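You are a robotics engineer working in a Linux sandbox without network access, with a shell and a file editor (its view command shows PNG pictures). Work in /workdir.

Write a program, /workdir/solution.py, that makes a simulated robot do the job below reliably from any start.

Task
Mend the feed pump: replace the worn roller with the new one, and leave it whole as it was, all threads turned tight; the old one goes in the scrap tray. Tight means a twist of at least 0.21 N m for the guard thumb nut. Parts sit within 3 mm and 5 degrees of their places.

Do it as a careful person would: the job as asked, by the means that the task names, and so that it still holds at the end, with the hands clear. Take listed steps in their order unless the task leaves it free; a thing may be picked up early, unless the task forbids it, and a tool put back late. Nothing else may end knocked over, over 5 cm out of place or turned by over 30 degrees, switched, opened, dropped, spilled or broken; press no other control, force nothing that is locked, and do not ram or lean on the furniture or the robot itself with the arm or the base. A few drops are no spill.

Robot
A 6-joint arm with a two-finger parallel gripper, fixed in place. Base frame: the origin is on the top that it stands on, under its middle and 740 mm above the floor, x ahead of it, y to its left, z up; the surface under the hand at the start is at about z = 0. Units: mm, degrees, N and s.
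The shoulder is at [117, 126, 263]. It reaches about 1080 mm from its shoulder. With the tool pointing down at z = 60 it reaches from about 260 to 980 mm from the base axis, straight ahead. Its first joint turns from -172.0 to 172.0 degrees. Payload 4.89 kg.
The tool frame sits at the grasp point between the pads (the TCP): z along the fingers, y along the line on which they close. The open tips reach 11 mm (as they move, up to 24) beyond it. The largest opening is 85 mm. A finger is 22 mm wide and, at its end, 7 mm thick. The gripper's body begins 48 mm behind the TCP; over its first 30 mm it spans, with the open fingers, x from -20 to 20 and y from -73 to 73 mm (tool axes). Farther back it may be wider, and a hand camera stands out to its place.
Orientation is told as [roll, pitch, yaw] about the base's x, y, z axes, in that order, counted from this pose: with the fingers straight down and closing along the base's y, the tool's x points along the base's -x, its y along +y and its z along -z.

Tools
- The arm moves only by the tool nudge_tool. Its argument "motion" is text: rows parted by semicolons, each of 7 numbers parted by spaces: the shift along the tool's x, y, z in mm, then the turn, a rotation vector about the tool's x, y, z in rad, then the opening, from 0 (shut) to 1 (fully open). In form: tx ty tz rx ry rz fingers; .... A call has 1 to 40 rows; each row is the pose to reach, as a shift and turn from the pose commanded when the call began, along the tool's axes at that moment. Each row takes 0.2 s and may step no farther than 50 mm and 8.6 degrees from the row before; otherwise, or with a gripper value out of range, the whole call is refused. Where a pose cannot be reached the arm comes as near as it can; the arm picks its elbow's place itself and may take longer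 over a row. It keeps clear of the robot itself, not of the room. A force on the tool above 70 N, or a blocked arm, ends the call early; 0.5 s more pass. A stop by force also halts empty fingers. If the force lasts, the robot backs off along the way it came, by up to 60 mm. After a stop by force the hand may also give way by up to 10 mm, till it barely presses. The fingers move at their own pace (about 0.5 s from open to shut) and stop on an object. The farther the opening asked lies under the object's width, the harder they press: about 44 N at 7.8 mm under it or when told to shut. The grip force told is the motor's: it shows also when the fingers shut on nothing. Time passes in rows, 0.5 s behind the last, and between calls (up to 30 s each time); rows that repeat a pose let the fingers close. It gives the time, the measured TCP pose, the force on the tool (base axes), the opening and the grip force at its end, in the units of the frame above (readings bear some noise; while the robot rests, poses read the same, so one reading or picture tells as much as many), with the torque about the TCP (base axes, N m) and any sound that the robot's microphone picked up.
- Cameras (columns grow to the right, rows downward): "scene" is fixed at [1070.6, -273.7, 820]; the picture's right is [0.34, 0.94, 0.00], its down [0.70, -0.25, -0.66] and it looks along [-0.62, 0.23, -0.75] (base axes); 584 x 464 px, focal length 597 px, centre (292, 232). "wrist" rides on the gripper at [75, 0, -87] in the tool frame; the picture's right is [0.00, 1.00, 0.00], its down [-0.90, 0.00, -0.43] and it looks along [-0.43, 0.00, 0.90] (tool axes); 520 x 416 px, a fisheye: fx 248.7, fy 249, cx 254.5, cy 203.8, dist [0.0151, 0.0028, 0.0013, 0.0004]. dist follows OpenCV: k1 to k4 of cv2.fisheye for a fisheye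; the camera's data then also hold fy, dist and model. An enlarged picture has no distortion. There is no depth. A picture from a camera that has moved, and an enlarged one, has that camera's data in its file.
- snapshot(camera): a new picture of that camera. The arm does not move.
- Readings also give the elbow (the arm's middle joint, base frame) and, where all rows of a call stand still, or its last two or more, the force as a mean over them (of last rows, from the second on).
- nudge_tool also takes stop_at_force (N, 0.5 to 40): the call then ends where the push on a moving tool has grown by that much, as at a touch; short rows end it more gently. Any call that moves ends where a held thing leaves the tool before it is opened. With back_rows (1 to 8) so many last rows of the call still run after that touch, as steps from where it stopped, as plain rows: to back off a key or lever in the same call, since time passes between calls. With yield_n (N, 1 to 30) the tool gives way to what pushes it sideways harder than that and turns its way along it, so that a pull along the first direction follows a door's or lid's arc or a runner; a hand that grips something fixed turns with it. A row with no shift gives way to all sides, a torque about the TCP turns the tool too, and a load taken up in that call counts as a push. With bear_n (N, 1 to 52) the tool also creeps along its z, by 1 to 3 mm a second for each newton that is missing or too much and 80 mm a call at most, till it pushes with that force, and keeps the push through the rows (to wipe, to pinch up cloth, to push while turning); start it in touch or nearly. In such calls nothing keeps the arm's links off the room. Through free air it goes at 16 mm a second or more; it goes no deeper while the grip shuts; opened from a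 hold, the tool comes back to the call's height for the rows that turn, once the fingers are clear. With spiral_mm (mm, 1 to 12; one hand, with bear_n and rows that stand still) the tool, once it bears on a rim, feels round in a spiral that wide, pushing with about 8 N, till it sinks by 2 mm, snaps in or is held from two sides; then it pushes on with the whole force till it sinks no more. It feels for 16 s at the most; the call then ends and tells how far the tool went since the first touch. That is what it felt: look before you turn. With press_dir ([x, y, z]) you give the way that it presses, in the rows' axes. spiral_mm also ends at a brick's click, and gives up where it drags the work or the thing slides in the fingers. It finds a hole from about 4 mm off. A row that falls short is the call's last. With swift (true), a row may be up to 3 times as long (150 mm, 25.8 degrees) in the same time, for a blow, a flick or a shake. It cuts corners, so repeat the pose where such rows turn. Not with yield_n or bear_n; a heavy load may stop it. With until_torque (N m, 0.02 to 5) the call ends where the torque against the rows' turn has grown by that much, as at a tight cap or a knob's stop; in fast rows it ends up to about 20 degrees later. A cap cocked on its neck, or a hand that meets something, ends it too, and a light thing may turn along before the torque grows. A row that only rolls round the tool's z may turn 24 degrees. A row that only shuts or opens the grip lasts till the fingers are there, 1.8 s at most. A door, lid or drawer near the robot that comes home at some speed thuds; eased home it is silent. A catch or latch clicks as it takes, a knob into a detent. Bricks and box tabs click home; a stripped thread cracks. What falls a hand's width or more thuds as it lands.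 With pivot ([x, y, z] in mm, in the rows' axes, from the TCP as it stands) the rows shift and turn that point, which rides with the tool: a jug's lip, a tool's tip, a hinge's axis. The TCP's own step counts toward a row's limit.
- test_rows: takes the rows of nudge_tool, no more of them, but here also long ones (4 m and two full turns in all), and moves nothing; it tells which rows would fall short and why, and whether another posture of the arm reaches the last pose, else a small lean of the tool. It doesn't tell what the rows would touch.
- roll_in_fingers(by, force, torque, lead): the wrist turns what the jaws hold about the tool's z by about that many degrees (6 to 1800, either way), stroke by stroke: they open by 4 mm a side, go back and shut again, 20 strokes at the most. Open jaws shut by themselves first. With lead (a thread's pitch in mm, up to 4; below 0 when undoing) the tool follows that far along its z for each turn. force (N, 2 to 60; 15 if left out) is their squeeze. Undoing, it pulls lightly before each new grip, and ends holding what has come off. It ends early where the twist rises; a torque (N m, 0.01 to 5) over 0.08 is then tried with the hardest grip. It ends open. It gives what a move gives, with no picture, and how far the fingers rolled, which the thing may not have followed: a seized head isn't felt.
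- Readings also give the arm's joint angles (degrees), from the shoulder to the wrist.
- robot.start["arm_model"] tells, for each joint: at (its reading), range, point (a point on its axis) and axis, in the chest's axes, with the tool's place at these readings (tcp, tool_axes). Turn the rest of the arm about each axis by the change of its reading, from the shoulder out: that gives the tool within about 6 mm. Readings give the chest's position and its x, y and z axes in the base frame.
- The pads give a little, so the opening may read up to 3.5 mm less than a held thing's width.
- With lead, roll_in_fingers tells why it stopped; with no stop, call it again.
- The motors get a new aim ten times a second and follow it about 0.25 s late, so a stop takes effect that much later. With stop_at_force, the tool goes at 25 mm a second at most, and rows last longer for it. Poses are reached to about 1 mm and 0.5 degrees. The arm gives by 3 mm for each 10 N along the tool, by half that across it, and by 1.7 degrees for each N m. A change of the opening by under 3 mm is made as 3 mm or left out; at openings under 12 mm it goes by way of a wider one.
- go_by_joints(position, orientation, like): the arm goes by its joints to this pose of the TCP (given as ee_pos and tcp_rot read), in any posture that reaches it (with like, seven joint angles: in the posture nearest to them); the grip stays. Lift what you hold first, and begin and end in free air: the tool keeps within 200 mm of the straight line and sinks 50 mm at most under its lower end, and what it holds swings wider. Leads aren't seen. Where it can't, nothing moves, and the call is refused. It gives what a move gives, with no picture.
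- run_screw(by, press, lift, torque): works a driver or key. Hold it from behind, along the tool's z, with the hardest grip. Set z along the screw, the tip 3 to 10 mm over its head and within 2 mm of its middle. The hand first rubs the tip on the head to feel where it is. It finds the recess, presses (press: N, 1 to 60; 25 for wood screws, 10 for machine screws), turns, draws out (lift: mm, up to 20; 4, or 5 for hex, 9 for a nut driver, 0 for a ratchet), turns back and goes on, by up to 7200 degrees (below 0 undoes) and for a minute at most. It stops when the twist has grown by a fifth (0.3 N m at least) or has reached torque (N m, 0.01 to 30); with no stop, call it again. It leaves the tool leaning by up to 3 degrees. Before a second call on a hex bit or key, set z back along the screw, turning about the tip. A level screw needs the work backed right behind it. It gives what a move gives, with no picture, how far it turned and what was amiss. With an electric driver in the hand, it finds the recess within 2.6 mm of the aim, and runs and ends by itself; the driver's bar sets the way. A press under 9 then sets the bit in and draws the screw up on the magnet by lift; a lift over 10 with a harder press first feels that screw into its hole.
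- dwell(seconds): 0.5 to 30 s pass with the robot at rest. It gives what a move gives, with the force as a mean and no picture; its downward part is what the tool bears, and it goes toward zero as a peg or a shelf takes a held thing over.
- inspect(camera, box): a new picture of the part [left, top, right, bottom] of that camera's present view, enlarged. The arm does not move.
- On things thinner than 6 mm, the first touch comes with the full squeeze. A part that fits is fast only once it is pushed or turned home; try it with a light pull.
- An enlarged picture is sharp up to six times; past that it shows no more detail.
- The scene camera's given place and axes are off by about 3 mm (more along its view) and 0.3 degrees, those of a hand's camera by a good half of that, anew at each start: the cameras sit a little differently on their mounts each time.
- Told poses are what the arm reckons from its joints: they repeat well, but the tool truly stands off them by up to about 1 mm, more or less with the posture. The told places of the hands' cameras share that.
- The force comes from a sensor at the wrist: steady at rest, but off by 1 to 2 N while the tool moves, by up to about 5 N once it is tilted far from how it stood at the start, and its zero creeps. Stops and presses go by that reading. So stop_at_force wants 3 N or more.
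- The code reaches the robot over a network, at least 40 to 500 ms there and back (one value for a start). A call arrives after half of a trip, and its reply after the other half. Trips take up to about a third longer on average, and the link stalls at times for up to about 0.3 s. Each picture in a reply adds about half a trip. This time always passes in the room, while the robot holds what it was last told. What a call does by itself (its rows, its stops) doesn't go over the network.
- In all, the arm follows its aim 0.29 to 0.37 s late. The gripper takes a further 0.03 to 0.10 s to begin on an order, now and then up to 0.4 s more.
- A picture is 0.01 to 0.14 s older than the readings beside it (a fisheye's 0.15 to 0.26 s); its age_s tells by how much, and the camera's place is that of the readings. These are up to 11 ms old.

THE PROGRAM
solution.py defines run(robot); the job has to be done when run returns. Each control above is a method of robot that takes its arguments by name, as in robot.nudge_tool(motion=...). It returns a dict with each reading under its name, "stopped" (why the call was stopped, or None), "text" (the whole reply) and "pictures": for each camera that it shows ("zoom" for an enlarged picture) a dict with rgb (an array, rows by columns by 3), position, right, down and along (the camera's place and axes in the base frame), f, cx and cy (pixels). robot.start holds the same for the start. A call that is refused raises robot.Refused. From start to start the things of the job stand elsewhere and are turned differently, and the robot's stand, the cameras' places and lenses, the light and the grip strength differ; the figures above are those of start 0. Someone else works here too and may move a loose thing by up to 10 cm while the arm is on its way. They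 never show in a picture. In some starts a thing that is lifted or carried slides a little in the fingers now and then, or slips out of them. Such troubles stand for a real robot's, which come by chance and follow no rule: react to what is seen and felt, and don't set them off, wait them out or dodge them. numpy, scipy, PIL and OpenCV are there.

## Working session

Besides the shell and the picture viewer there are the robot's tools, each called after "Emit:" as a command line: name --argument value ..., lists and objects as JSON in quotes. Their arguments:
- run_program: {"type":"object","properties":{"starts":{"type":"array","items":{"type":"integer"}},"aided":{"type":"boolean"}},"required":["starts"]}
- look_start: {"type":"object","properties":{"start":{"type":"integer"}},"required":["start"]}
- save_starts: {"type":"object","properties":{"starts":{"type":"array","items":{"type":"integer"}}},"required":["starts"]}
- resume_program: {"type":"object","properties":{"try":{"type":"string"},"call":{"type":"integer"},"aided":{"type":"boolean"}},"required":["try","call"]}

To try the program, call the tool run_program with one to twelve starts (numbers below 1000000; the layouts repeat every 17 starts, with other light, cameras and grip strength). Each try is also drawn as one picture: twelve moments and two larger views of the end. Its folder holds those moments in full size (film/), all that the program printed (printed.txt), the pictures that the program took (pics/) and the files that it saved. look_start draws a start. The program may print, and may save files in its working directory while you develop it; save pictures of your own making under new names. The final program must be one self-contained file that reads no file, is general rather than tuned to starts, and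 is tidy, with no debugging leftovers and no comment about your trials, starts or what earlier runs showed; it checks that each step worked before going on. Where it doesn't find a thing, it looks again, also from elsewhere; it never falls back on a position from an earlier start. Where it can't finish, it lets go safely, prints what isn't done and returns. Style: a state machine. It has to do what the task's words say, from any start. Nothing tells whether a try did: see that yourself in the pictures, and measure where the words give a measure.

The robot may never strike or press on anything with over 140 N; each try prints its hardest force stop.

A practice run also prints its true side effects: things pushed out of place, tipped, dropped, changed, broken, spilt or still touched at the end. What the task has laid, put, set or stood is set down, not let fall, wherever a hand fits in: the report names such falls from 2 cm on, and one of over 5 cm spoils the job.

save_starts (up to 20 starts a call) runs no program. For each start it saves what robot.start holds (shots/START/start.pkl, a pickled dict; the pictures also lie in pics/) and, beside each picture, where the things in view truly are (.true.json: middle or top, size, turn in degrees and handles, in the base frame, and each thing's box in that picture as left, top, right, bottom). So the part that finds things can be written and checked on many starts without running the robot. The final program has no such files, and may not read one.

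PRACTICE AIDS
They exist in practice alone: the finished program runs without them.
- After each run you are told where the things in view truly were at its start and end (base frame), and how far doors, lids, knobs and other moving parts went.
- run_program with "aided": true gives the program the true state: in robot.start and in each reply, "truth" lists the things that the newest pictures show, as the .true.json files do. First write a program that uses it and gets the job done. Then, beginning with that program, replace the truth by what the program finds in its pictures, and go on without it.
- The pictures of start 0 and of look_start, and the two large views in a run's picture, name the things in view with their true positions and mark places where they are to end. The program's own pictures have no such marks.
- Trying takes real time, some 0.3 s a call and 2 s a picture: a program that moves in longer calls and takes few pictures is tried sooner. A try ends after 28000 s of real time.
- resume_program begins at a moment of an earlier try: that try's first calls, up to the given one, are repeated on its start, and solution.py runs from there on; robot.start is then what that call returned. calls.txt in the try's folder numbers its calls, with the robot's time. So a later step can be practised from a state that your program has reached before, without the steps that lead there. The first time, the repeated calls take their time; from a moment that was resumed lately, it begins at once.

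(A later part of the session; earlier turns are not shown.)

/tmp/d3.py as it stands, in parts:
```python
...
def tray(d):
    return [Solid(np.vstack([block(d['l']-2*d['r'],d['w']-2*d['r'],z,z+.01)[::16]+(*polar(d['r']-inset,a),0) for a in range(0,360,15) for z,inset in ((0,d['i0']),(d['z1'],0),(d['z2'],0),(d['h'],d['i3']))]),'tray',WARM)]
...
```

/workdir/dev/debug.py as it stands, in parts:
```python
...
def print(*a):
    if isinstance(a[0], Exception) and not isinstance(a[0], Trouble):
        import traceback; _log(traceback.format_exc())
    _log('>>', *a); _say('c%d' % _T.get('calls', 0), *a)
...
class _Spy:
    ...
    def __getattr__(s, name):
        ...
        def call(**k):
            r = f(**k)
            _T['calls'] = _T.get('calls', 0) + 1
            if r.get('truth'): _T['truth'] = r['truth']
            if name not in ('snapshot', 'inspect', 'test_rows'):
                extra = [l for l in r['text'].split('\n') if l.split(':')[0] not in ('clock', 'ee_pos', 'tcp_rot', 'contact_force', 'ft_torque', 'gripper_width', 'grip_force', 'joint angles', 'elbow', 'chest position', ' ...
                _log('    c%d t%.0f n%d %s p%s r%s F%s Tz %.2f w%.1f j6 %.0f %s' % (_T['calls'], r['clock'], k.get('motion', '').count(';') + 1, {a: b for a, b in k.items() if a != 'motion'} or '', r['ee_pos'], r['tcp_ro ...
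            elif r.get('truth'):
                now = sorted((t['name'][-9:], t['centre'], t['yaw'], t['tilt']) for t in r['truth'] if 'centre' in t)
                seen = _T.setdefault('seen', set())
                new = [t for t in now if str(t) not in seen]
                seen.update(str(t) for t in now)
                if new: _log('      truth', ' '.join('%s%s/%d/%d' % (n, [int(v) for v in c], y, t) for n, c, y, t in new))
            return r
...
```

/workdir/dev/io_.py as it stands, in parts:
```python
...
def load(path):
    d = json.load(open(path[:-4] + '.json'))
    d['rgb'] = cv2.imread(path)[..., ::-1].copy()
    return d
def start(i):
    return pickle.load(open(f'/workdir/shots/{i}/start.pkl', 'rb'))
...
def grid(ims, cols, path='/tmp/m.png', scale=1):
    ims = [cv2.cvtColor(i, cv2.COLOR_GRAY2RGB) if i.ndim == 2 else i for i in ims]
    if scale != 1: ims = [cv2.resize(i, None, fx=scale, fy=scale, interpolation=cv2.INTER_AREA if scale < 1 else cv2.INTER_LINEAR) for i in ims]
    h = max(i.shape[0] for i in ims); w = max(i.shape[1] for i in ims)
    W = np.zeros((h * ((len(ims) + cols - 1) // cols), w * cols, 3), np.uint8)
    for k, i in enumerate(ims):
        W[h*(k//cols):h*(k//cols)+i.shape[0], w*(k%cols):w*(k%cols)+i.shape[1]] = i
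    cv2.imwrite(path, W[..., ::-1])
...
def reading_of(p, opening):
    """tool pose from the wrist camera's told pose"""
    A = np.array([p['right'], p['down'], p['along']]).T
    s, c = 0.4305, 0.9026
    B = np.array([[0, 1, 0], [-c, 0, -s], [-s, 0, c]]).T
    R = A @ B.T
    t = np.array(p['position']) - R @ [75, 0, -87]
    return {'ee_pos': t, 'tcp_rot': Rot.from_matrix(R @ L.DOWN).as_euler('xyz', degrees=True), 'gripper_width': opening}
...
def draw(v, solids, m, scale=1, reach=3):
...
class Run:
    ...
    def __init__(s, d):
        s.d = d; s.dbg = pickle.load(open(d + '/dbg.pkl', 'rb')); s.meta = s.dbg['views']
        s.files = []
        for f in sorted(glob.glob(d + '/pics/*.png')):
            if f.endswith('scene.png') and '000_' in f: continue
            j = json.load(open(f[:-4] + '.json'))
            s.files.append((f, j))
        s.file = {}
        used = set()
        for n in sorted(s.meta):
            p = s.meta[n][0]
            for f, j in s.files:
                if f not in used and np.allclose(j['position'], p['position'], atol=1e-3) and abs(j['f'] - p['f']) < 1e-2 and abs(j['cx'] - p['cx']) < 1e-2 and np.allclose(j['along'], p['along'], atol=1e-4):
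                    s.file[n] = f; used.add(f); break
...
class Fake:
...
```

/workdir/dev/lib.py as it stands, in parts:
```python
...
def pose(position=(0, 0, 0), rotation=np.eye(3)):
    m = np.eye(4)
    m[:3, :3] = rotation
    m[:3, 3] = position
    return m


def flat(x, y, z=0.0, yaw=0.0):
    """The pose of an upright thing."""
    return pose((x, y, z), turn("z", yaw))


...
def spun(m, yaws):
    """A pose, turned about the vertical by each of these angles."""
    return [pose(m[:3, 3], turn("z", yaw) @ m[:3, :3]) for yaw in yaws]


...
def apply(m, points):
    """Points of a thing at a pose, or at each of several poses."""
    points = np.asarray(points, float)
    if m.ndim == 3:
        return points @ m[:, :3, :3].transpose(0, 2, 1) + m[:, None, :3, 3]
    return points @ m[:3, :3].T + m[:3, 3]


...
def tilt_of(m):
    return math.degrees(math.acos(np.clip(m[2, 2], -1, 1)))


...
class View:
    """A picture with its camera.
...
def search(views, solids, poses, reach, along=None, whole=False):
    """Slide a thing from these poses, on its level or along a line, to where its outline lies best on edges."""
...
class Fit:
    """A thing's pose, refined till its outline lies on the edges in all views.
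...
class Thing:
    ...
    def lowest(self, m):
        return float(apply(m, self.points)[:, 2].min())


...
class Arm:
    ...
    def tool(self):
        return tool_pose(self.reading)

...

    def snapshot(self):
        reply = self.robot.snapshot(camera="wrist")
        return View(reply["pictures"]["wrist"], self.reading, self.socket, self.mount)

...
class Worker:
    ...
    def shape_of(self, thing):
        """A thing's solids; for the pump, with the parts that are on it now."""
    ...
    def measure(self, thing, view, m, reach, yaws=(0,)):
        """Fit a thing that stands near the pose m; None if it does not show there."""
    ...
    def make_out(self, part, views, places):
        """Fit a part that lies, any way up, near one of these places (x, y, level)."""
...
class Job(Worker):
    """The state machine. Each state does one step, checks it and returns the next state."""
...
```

View /workdir/runs/039_start3085/film.png

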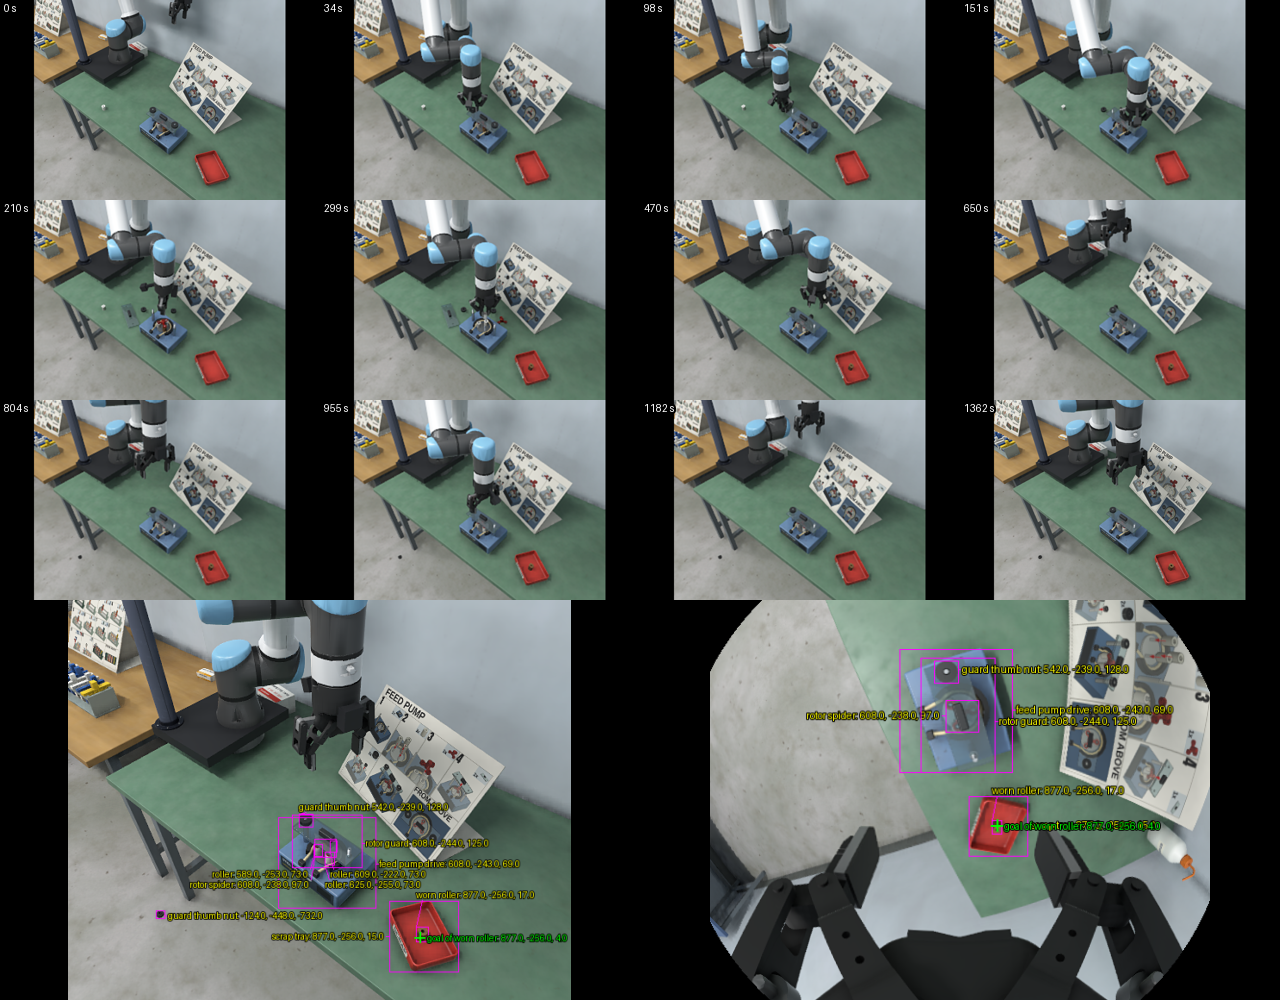

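```bash
cd /workdir; awk '$2>455 && $2<800' runs/039_start3085/calls.txt | awk '{printf "%s:%s:%s ", $1,$2,substr($4,1,4)} END {print ""}'; ls runs/039_start3085/pics | grep png | awk -F_ '$1>=255 && $1<=480' | tr '\n' ' '; cat dev/mont.py
```

```text
245:455.7:nudg 246:455.9:snap 247:456.2:insp 248:458.5:nudg 249:458.7:insp 250:460.1:nudg 251:461.6:nudg 252:463.4:nudg 253:466.6:nudg 254:467.6:nudg 255:468.8:nudg 256:470.0:nudg 257:470.2:test 258:473.8:nudg 259:474.0:snap 260:474.5:insp 261:475.1:insp 262:475.9:insp 263:477.9:nudg 264:478.1:insp 265:480.6:nudg 266:480.8:insp 267:483.2:nudg 268:483.4:insp 269:487.1:test 270:490.9:nudg 271:493.3:nudg 272:498.5:nudg 273:499.6:nudg 274:499.9:test 275:503.4:nudg 276:503.6:snap 277:504.1:insp 278:504.9:insp 279:505.6:insp 280:506.4:test 281:508.3:nudg 282:508.5:snap 283:509.0:insp 284:509.8:insp 285:510.7:insp 286:513.2:nudg 287:513.4:insp 288:516.0:nudg 289:516.2:insp 290:518.5:nudg 291:518.7:insp 292:521.1:test 293:525.3:nudg 294:525.5:snap 295:526.0:insp 296:526.8:insp 297:527.5:insp 298:530.1:nudg 299:530.3:insp 300:532.8:nudg 301:533.0:insp 302:535.3:nudg 303:535.5:insp 304:538.6:test 305:542.0:nudg 306:542.1:snap 307:542.5:insp 308:545.2:nudg 309:545.4:insp 310:545.9:test 311:549.9:nudg 312:550.0:snap 313:550.5:insp 314:551.3:insp 315:552.0:insp 316:554.0:nudg 317:554.1:insp 318:556.7:nudg 319:556.9:insp 320:559.2:nudg 321:559.4:insp 322:562.4:test 323:565.8:nudg 324:566.0:snap 325:566.3:insp 326:569.0:nudg 327:569.2:insp 328:569.7:test 329:573.7:nudg 330:573.9:snap 331:574.3:insp 332:575.0:insp 333:575.7:insp 334:576.3:test 335:578.3:nudg 336:578.5:snap 337:578.9:insp 338:579.7:insp 339:580.3:insp 340:583.0:nudg 341:583.2:insp 342:585.8:nudg 343:586.0:insp 344:588.3:nudg 345:588.5:insp 346:591.4:test 347:594.8:nudg 348:595.0:snap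 349:595.4:insp 350:598.1:nudg 351:598.3:insp 352:598.9:test 353:602.9:nudg 354:603.1:snap 355:603.6:insp 356:604.4:insp 357:605.1:insp 358:605.7:test 359:607.7:nudg 360:607.9:snap 361:608.4:insp 362:609.2:insp 363:609.9:insp 364:612.5:nudg 365:612.7:insp 366:615.2:nudg 367:615.4:insp 368:617.8:nudg 369:618.0:insp 370:620.6:test 371:624.8:nudg 372:625.0:snap 373:625.5:insp 374:626.2:insp 375:627.0:insp 376:629.6:nudg 377:629.8:insp 378:632.4:nudg 379:632.6:insp 380:634.9:nudg 381:635.1:insp 382:638.1:test 383:641.7:nudg 384:641.9:snap 385:642.3:insp 386:645.0:nudg 387:645.2:insp 388:645.6:test 389:649.6:nudg 390:649.8:snap 391:650.3:insp 392:651.1:insp 393:651.8:insp 394:653.9:nudg 395:654.1:insp 396:656.6:nudg 397:656.8:insp 398:659.2:nudg 399:659.4:insp 400:662.4:test 401:665.8:nudg 402:666.0:snap 403:666.3:insp 404:669.1:nudg 405:669.3:insp 406:669.8:test 407:673.8:nudg 408:674.0:snap 409:674.4:insp 410:675.2:insp 411:676.0:insp 412:678.0:nudg 413:678.2:insp 414:680.8:nudg 415:681.0:insp 416:683.3:nudg 417:683.5:insp 418:686.2:test 419:690.6:nudg 420:690.8:snap 421:691.2:insp 422:692.0:insp 423:692.8:insp 424:695.3:nudg 425:695.5:insp 426:698.1:nudg 427:698.3:insp 428:700.6:nudg 429:700.8:insp 430:703.8:test 431:707.2:nudg 432:707.4:snap 433:707.7:insp 434:710.5:nudg 435:710.6:insp 436:711.1:test 437:715.1:nudg 438:715.3:snap 439:715.7:insp 440:716.5:insp 441:717.3:insp 442:718.0:test 443:720.0:nudg 444:720.2:snap 445:720.7:insp 446:721.4:insp 447:722.2:insp 448:724.7:nudg 449:724.9:insp 450:727.4:nudg 451:727.6:insp 452:730.0:nudg 453:730.2:insp 454:733.3:test 455:736.7:nudg 456:736.9:snap 457:737.2:insp 458:740.0:nudg 459:740.2:insp 460:740.6:test 461:744.6:nudg 462:744.8:snap 463:745.3:insp 464:746.1:insp 465:746.8:insp 466:747.6:test 467:749.5:nudg 468:749.7:snap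 469:750.2:insp 470:751.0:insp 471:751.8:insp 472:754.3:nudg 473:754.5:insp 474:757.1:nudg 475:757.4:insp 476:759.8:nudg 477:760.0:insp 478:763.0:test 479:766.6:nudg 480:766.8:snap 481:767.2:insp 482:769.9:nudg 483:770.1:insp 484:771.6:nudg 485:773.8:nudg 486:775.5:nudg 487:776.8:test 488:784.4:nudg 489:785.4:nudg 490:786.6:nudg 491:787.7:nudg 492:787.9:test 493:794.3:nudg 494:794.5:snap 495:794.9:insp 496:795.7:insp 497:796.4:insp 498:797.0:test 499:798.8:nudg 500:799.0:snap 501:799.5:insp 
255_zoom.png 256_zoom.png 282_zoom.png 285_wrist.png 286_zoom.png 288_zoom.png 299_wrist.png 300_zoom.png 301_zoom.png 302_zoom.png 304_zoom.png 306_zoom.png 308_zoom.png 317_wrist.png 318_zoom.png 319_zoom.png 320_zoom.png 323_wrist.png 324_zoom.png 325_zoom.png 326_zoom.png 328_zoom.png 330_zoom.png 332_zoom.png 336_wrist.png 337_zoom.png 338_zoom.png 339_zoom.png 341_zoom.png 343_zoom.png 345_zoom.png 348_wrist.png 349_zoom.png 351_zoom.png 354_wrist.png 355_zoom.png 356_zoom.png 357_zoom.png 360_zoom.png 362_zoom.png 364_zoom.png 367_wrist.png 368_zoom.png 370_zoom.png 373_wrist.png 374_zoom.png 375_zoom.png 376_zoom.png 379_wrist.png 380_zoom.png 381_zoom.png 382_zoom.png 384_zoom.png 387_zoom.png 389_zoom.png 392_wrist.png 393_zoom.png 395_zoom.png 398_wrist.png 399_zoom.png 400_zoom.png 401_zoom.png 404_wrist.png 405_zoom.png 406_zoom.png 407_zoom.png 409_zoom.png 412_zoom.png 414_zoom.png 417_wrist.png 418_zoom.png 419_zoom.png 420_zoom.png 422_zoom.png 424_zoom.png 426_zoom.png 429_wrist.png 430_zoom.png 432_zoom.png 436_wrist.png 437_zoom.png 438_zoom.png 439_zoom.png 441_zoom.png 443_zoom.png 445_zoom.png 448_wrist.png 449_zoom.png 451_zoom.png 454_wrist.png 455_zoom.png 456_zoom.png 457_zoom.png 459_zoom.png 461_zoom.png 463_zoom.png 467_wrist.png 468_zoom.png 469_zoom.png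 470_zoom.png 472_zoom.png 474_zoom.png 476_zoom.png 479_wrist.png 480_zoom.png import sys
from PIL import Image, ImageDraw
import os
def mont(files, out, cols=3, scale=1.0):
    ims=[Image.open(f).convert('RGB') for f in files]
    ims=[i.resize((int(i.width*scale),int(i.height*scale)),Image.LANCZOS) for i in ims]
    w=max(i.width for i in ims);h=max(i.height for i in ims)
    rows=(len(ims)+cols-1)//cols
    W=Image.new('RGB',(w*cols,h*rows))
    d=ImageDraw.Draw(W)
    for k,i in enumerate(ims):
        W.paste(i,(w*(k%cols),h*(k//cols)))
        d.text((w*(k%cols)+3,h*(k//cols)+3),'/'.join(files[k].split('/')[-3:]),fill=(255,255,0))
    W.save(out)
if __name__=='__main__':
    mont(sys.argv[4:],sys.argv[1],int(sys.argv[2]),float(sys.argv[3]))
```

```bash
cd /workdir; cat > dev/plain.py <<'EOF'
"""pictures of a run of the final build, by call number"""
import glob, json, sys, numpy as np, cv2
from io_ import *
def pics(d):
    calls = [l.split() for l in open(d + '/calls.txt')]
    looks = [(int(c[0]), float(c[1])) for c in calls if c[3] in ('snapshot', 'inspect')]
    files = sorted((f for f in glob.glob(d + '/pics/*.png') if '/000_' not in f), key=lambda f: int(f.split('/')[-1].split('_')[0]))
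    assert len(files) == len(looks), (len(files), len(looks))
    return {c: (t, f) for (c, t), f in zip(looks, files)}
def sheet(d, calls, cols=5, size=(390, 312)):
    P, ims = pics(d), []
    for c in calls:
        if c in P:
            im = load(P[c][1])['rgb']; s = min(size[0] / im.shape[1], size[1] / im.shape[0])
            im = cv2.resize(im, None, fx=s, fy=s, interpolation=cv2.INTER_AREA)
            cv2.putText(im, 'c%d t%.0f' % (c, P[c][0]), (4, 16), 0, 0.55, (255, 255, 0), 2); ims.append(im)
    grid(ims, cols)
if __name__ == '__main__':
    calls = []
    for a in sys.argv[2:]:
        calls += list(range(int(a.split('-')[0]), int(a.split('-')[-1]) + 1))
    sheet(sys.argv[1], calls)
EOF
cd dev; python3 plain.py ../runs/039_start3085 246-309
```

```text
(no output)
```

View /tmp/m.png

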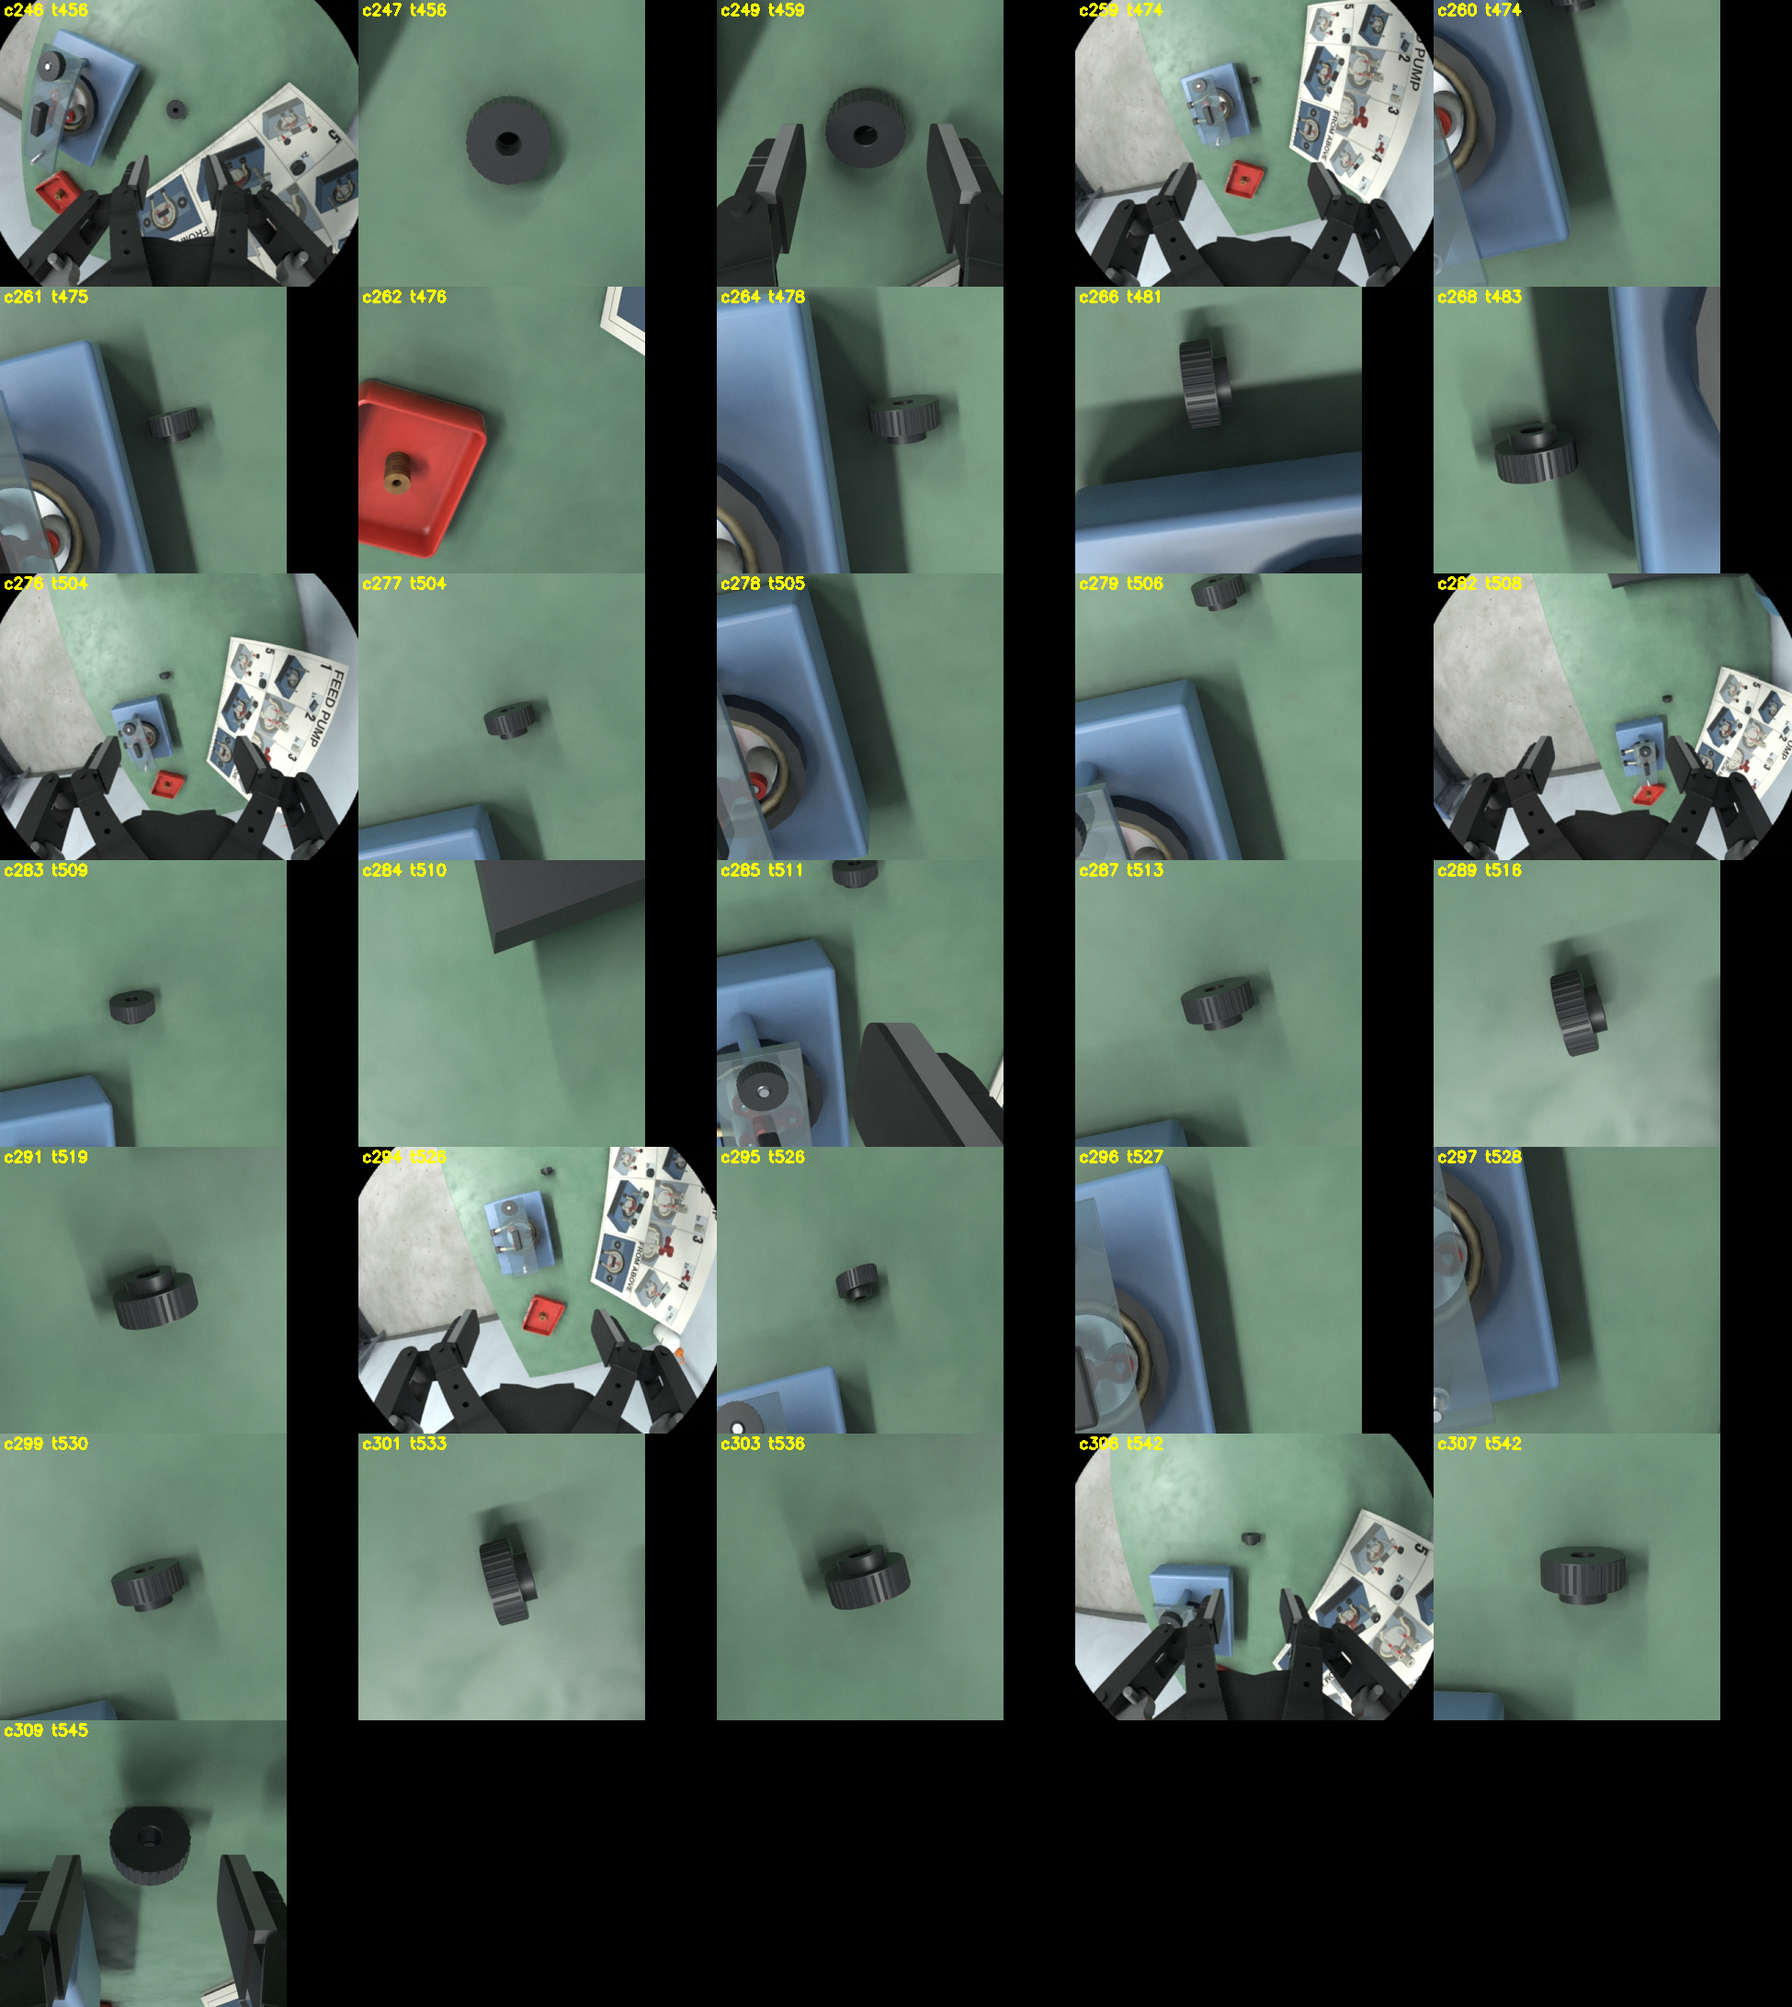

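```bash
cd /workdir/dev; python3 - <<'EOF'
from plain import *
sheet('../runs/039_start3085', [307,309,325,327,349,351,385,387,403,405,433,435,457,459,480,481,483,494], cols=6, size=(300,300))
P=pics('../runs/039_start3085')
for c in (307,309,327,351,387,405,435,459,481,483):
    p=load(P[c][1]); r=reading_of(p,43); print(c, r['ee_pos'].round(1), r['tcp_rot'].round(1), round(p['f']))
EOF
```

```text
307 [ 475.1 -136.4  191.4] [ 0.2  0.  -1.5] 1340
309 [ 437.3 -134.8   53.4] [  0.1 -30.   -1.1] 748
327 [ 436.6 -135.3   53.1] [ -0.  -29.9  -1.3] 748
351 [ 436.7 -135.3   53.4] [ -0.  -30.1  -1.3] 747
387 [ 436.9 -135.4   53.8] [  0.  -30.   -1.3] 748
405 [ 436.6 -134.9   53.6] [  0.  -30.1  -1.4] 753
435 [ 436.9 -134.8   53. ] [  0.  -29.9  -1.4] 748
459 [ 437.  -134.9   54. ] [  0.1 -30.1  -1.2] 748
481 [ 474.5 -135.4  191.2] [ 0.   0.1 -1.8] 1340
483 [ 437.1 -134.9   53.3] [ -0.1 -30.1  -1.4] 747
```

View /tmp/m.png

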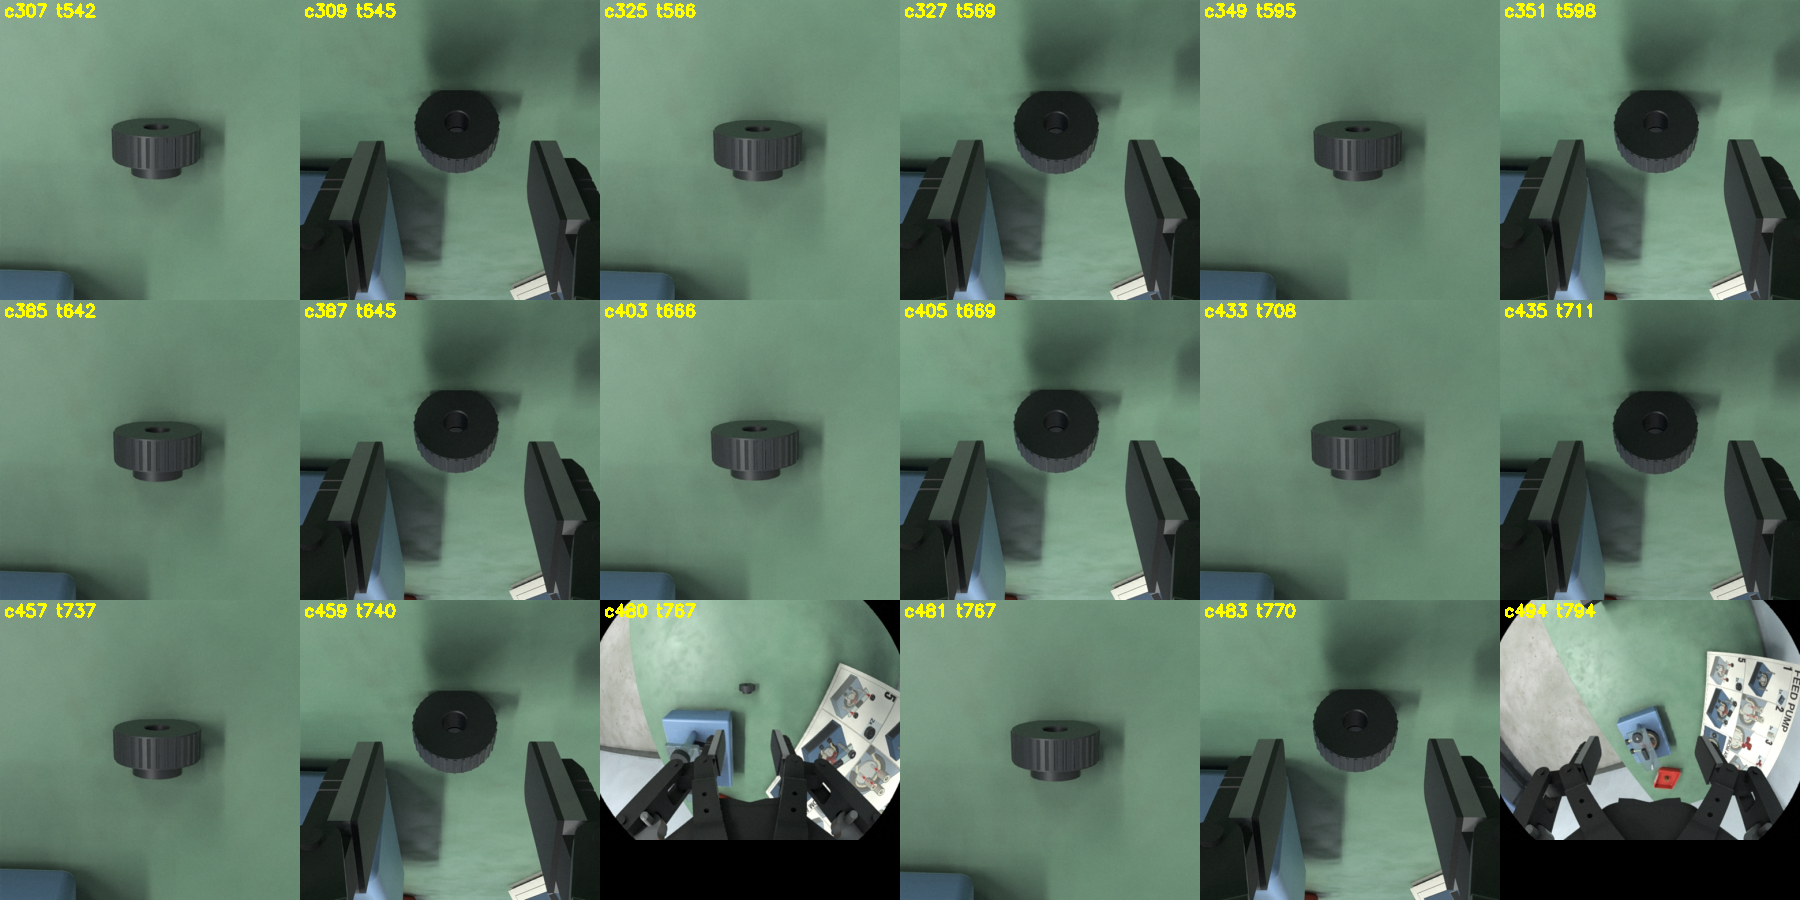

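```bash
cd /workdir; cat src/b_shapes.py | sed -n 55,132p; awk '$2<60' runs/039_start3085/calls.txt | awk '{printf "%s:%s:%s ", $1,$2,substr($4,1,4)} END {print ""}'; grep -n "NUT\b" src/b_shapes.py; cat runs/039_start3085/pics/003_wrist.json
```

```text
    """The same solids at a pose; unless seen, they only hide what lies behind them."""
    return [Solid(apply(m, s.points), s.group, s.shade if seen else None, s.opaque) for s in solids]


PIN_ANGLES = (90, 210, 330)
PINS = [polar(21, a) for a in PIN_ANGLES]
STUDS = [(-66.0, 0.0), (66.0, 0.0)]
DECK_Z, ROLLER_Z, SPIDER_Z, PIN_TOP, GUARD_Z, NUT_Z, STUD_TOP = 56.0, 60.0, 86.0, 94.0, 112.0, 120.0, 137.0

DRIVE = (
    [Solid(block(190, 140, 3, DECK_Z, rounding=5), "body", BLUE)]
    + [Solid(block(16, 14, DECK_Z, 71.3, (x, -59), 2), "clamp", DARK) for x in (-22, 22)]
    + [Solid([(*polar(r, a + b), z) for r in (38.5, 49) for b in (0, 20) for z in (DECK_Z, 72)], "track", DARK)
       for a in range(-40, 220, 20)]
    + [Solid(cylinder(39.5, DECK_Z, 70), "track", opaque=False)]
    + [Solid(cylinder(7, DECK_Z, GUARD_Z, s), "post", ANY) for s in STUDS]
    + [Solid(cylinder(4, GUARD_Z, STUD_TOP, s, 1), "post", ANY) for s in STUDS]
    + [Solid(cylinder(3, ROLLER_Z, PIN_TOP, p, 1), "pin") for p in PINS]
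)
NUT = [Solid(cylinder(15, 4.8, 16), "nut", DARK), Solid(cylinder(9, 0, 4.8), "nut", DARK),
       mark(4.7, 16), mark(4.7, 0), mark(8.9, -0.1)]
GUARD = [Solid(block(39.8, 13.8, 8, 24.9, rounding=2.8), "handle", DARK),
         Solid(block(164, 58, 0, 8), "plate", ANY, opaque=False)]
SPIDER = (
    [Solid(cylinder(9, 0, 21.6, chamfer=1.2), "spider", WARM)]
    + [Solid(cylinder(7.75, 0, 7.1, p), "spider", WARM) for p in PINS]
    + [Solid(block(12, 7.8, 0, 7, (9, 0)) @ turn("z", a).T, "spider", WARM) for a in PIN_ANGLES]
    + [mark(4.3, z, p) for p in PINS for z in (0, 7.1)]
)
NEW_ROLLER = [Solid(cylinder(10, 0, 26), "roller", WHITE), mark(4.3, 26), mark(4.3, 0)]
WORN_ROLLER = [Solid(cylinder(10, 0, 26), "worn", ANY), mark(4.3, 26), mark(4.3, 0)]
TRAY = [Solid([(x + math.copysign(55, x), y + math.copysign(40, y), z)
               for radius, z in ((6, 0), (10, 3.8), (10, 28.5), (8.5, 30.2))
               for x, y in (polar(radius, a) for a in range(5, 360, 10))], "tray", WARM)]

TRAY_Z = 4.0
TRAY_FLOOR = block(118, 88, 0, TRAY_Z)

FULL_OPENING = 85.0


def tip_reach(opening):
    """How far the finger tips stand beyond the TCP."""
    return math.sqrt(56.8 ** 2 - (opening / 2 - 5.4) ** 2) - 32.3


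def hand_pieces(opening):
    """The corners of the hand's convex pieces, in the tool frame."""
    inner, tip = opening / 2, tip_reach(opening)
    pieces = [block(44, 80, -100, -46)]
    for side in (-1, 1):
        pad = block(22, 7.5, tip - 38, tip, (0, inner + 3.75))
        back = np.vstack([block(15, 8, tip - 38, tip - 1, (0, inner + 4)),
                          block(15, 16, tip - 38, tip - 16, (0, inner + 8))])
        knuckle = np.vstack([block(38, 22, tip - 52, tip - 36, (0, inner + 12)),
                             block(38, 26, -85, -70, (0, 17))])
        link = np.vstack([block(30, 26, tip - 50, tip - 34, (0, inner + 20)),
                          block(30, 30, -75, -45, (0, inner / 2 + 44))])
        pieces += [p * (1, side, 1) for p in (pad, back, knuckle, link)]
    return pieces


def hand_rim(opening, spacing=8.0):
    """Points on the underside of the hand and its camera, in the tool frame; too close for a stud to pass between."""
    def ticks(low, high):
        return np.linspace(low, high, math.ceil(abs(high - low) / spacing) + 1)

    inner, tip, link = opening / 2, tip_reach(opening), max(opening / 2 + 32, 60)
    faces = [(-half, half, side * near, side * far, z) for side in (-1, 1) for half, near, far, z in (
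        (11, inner, inner + 8, tip), (11, inner + 8, inner + 8, tip - 18), (8, inner + 16, inner + 16, tip - 16),
        (19, inner + 8, inner + 30, tip - 36), (20, inner + 32, link, -40), (20, link, 73, -55))]
    faces += [(-22, 22, -30, 30, -46), (55, 112, -25, 25, -74)]
    points = [(x, y, z) for x0, x1, y0, y1, z in faces for x in ticks(x0, x1) for y in ticks(y0, y1)]
    points += [(*polar(radius, a), z) for radius, z in ((37, -75), (45, -75), (55, -120))
               for a in np.arange(0, 360, min(30, math.degrees(spacing / radius)))]
    return np.array(points, float)


1:1.2:test 2:3.8:nudg 3:4.0:snap 4:4.3:insp 5:6.8:insp 6:7.4:insp 7:7.8:test 8:9.8:nudg 9:9.9:snap 10:10.2:test 11:12.6:nudg 12:12.8:snap 13:15.1:nudg 14:15.4:insp 15:17.9:nudg 16:18.1:insp 17:20.5:nudg 18:20.7:insp 19:22.8:nudg 20:22.9:insp 21:24.9:nudg 22:25.1:insp 23:26.4:nudg 24:28.0:nudg 25:29.9:nudg 26:34.2:nudg 27:42.9:nudg 28:51.6:nudg 
74:NUT = [Solid(cylinder(15, 4.8, 16), "nut", DARK), Solid(cylinder(9, 0, 4.8), "nut", DARK),
{"position": [510.3, -171.5, 465.7], "right": [0.3678, 0.9299, -0.0012], "down": [0.8405, -0.332, 0.4282], "along": [0.3977, -0.1585, -0.9037], "f": 248.7, "cx": 254.5, "cy": 203.8, "fy": 249.0, "dist": [0.0151, 0.0028, 0.0013, 0.0004], "model": "fisheye", "age_s": 0.195}
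```

```bash
cd /workdir/dev; cat > /tmp/n1.py <<'EOF'
from plain import *
np.set_printoptions(suppress=True, precision=2)
d='../runs/039_start3085'; P=pics(d)
job=L.Job(Fake(start(8)))
sock=job.arm.socket; print(sock)
def V(c,op,mount=np.zeros(6)):
    p=load(P[c][1]); r=reading_of(p,op); return L.View(p,r,np.array([75,0,-87.]),mount)
vs=[V(c,85) for c in (14,16,18)]
solids=job.shape_of(job.pump)
m=L.search(vs[:1],solids,[L.flat(608,-243,0,-3)],8)[0]
f=L.Fit(vs,solids,m,mount=np.zeros(6),reaches=(10,8,6,4,3,2,2)); print(f.match,f.pose[:3,3],f.mount[:3],np.degrees(f.mount[3:]))
mount=f.mount; np.save('/tmp/mount3085.npy',mount)
nut=job.nuts[1]; job.pump.pose=f.pose; job.tray.pose=L.flat(877,-256,0,-35)
for tri in ((264,266,268),(287,289,291),(299,301,303)):
    vs=[V(c,85,mount) for c in tri]
    x,y=vs[0].tool[:2,3]
    fit=job.make_out(nut,vs,[(x,y,0)])
    print(tri, fit and (fit.match,fit.pose[:3,3],L.tilt_of(fit.pose),nut.lowest(fit.pose)))
    if fit: m=fit.pose
vs=[V(c,85,mount) for c in (299,301,303)]+[V(307,43,mount),V(309,43,mount)]
ff=L.Fit(vs,nut.solids,m,(4,4,6,12,12,8),L.pose(L.apply(m,nut.middle)),reaches=(8,6,4,3,2,2))
print('all',ff.match,ff.pose[:3,3],L.tilt_of(ff.pose),nut.lowest(ff.pose))
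nut.pose=m
f1=job.measure(nut,vs[3],m,14,(-8,-4,0,4,8)); print(f1 and (f1.match,f1.pose[:3,3]))
m1=f1.pose
s=L.search([vs[4]],nut.solids,L.spun(m1,(-8,-4,0,4,8)),4)[0]
f2=L.Fit([vs[4]],nut.solids,s,(5,5,0,0,0,5)); print(f2.match,f2.seen,f2.pose[:3,3])
grid([draw(v,nut.solids,ff.pose) for v in vs]+[draw(vs[4],nut.solids,f2.pose)],3)
EOF
PYTHONPATH=. python3 /tmp/n1.py
```

```text
Traceback (most recent call last):
  File "/tmp/n1.py", line 1, in <module>
    from plain import *
  File "/workdir/dev/plain.py", line 2, in <module>
    import glob, json, sys, numpy as np, cv2
ModuleNotFoundError: No module named 'cv2'
```

View /tmp/m.png

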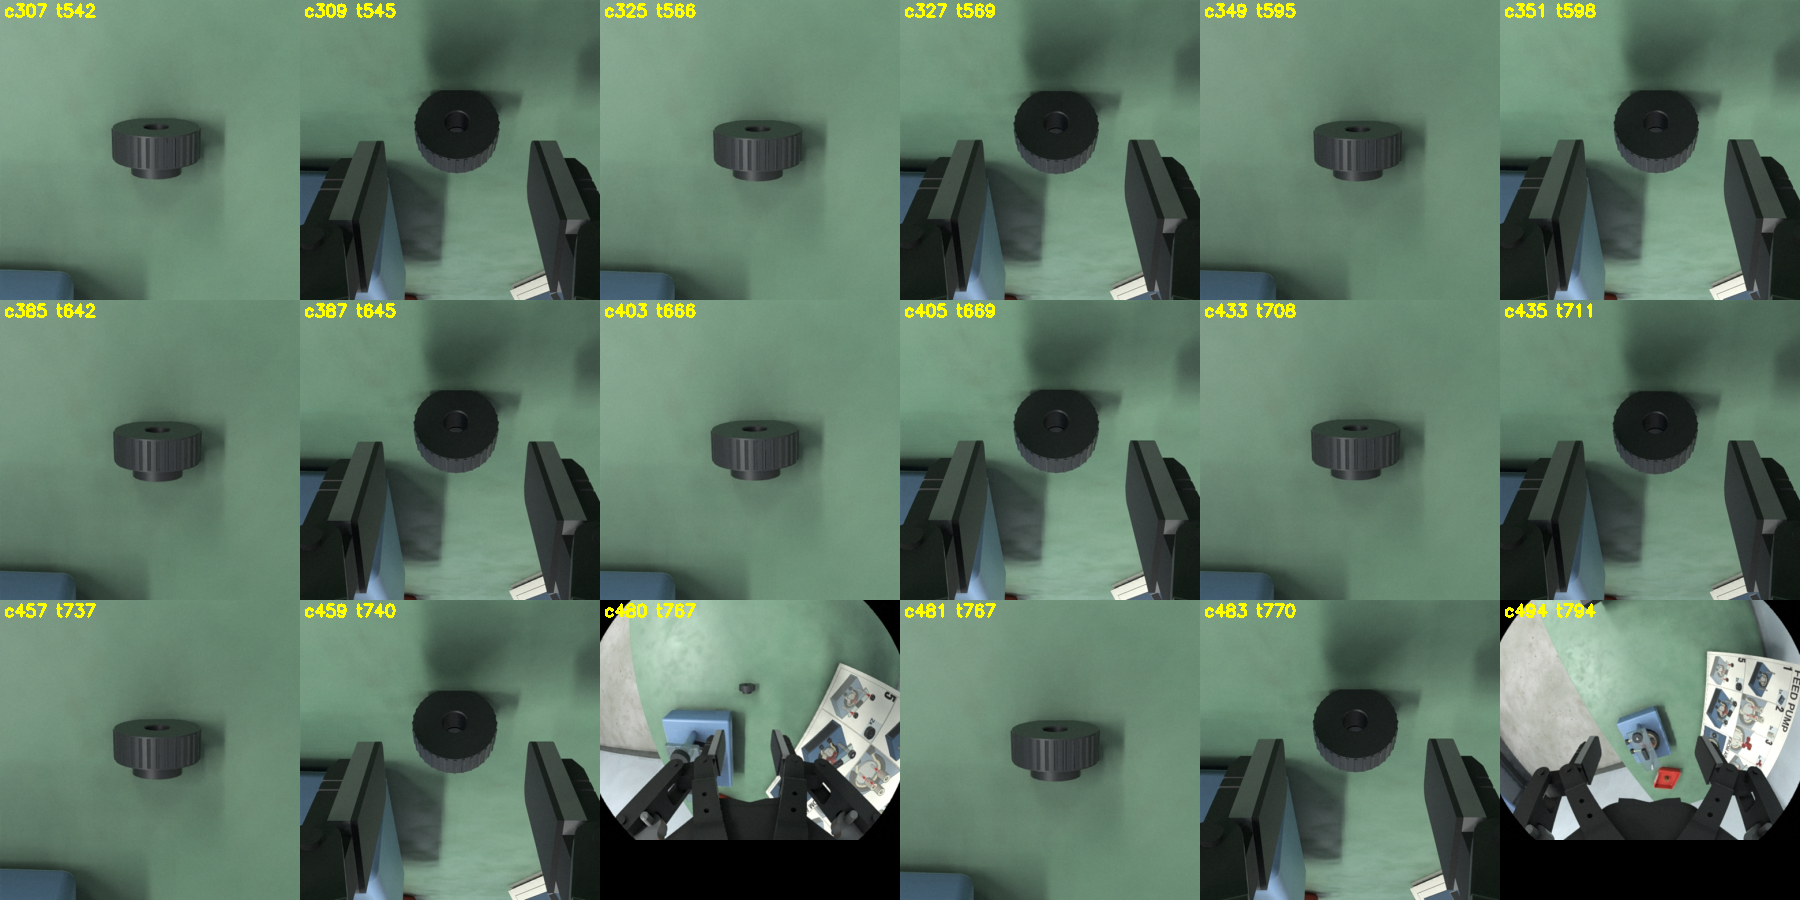

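```bash
cd /workdir/dev; PYTHONPATH=.:$PYTHONPATH python3 /tmp/n1.py
```

```text
[ 74.2    0.65 -86.3 ]
0.8907178038129784 [ 605.45 -243.56    0.  ] [-1.64  2.8  -2.59] [0.06 0.05 0.04]
(264, 266, 268) (0.6767180710939315, array([ 582.87, -138.38,   15.  ]), 89.99999999999999, 5.329070518200751e-15)
(287, 289, 291) None
(299, 301, 303) (0.7170577312303325, array([ 475.21, -136.26,   15.  ]), 89.99999999999999, 1.7763568394002505e-15)
all 0.60266171773345 [ 474.96 -135.68   12.7 ] 89.89206840793895 -2.2493829917568053
(0.8140758013536302, array([ 475.11, -136.08,   15.  ]))
0.37098323357294816 1.0 [ 471.47 -135.64   15.  ]
```

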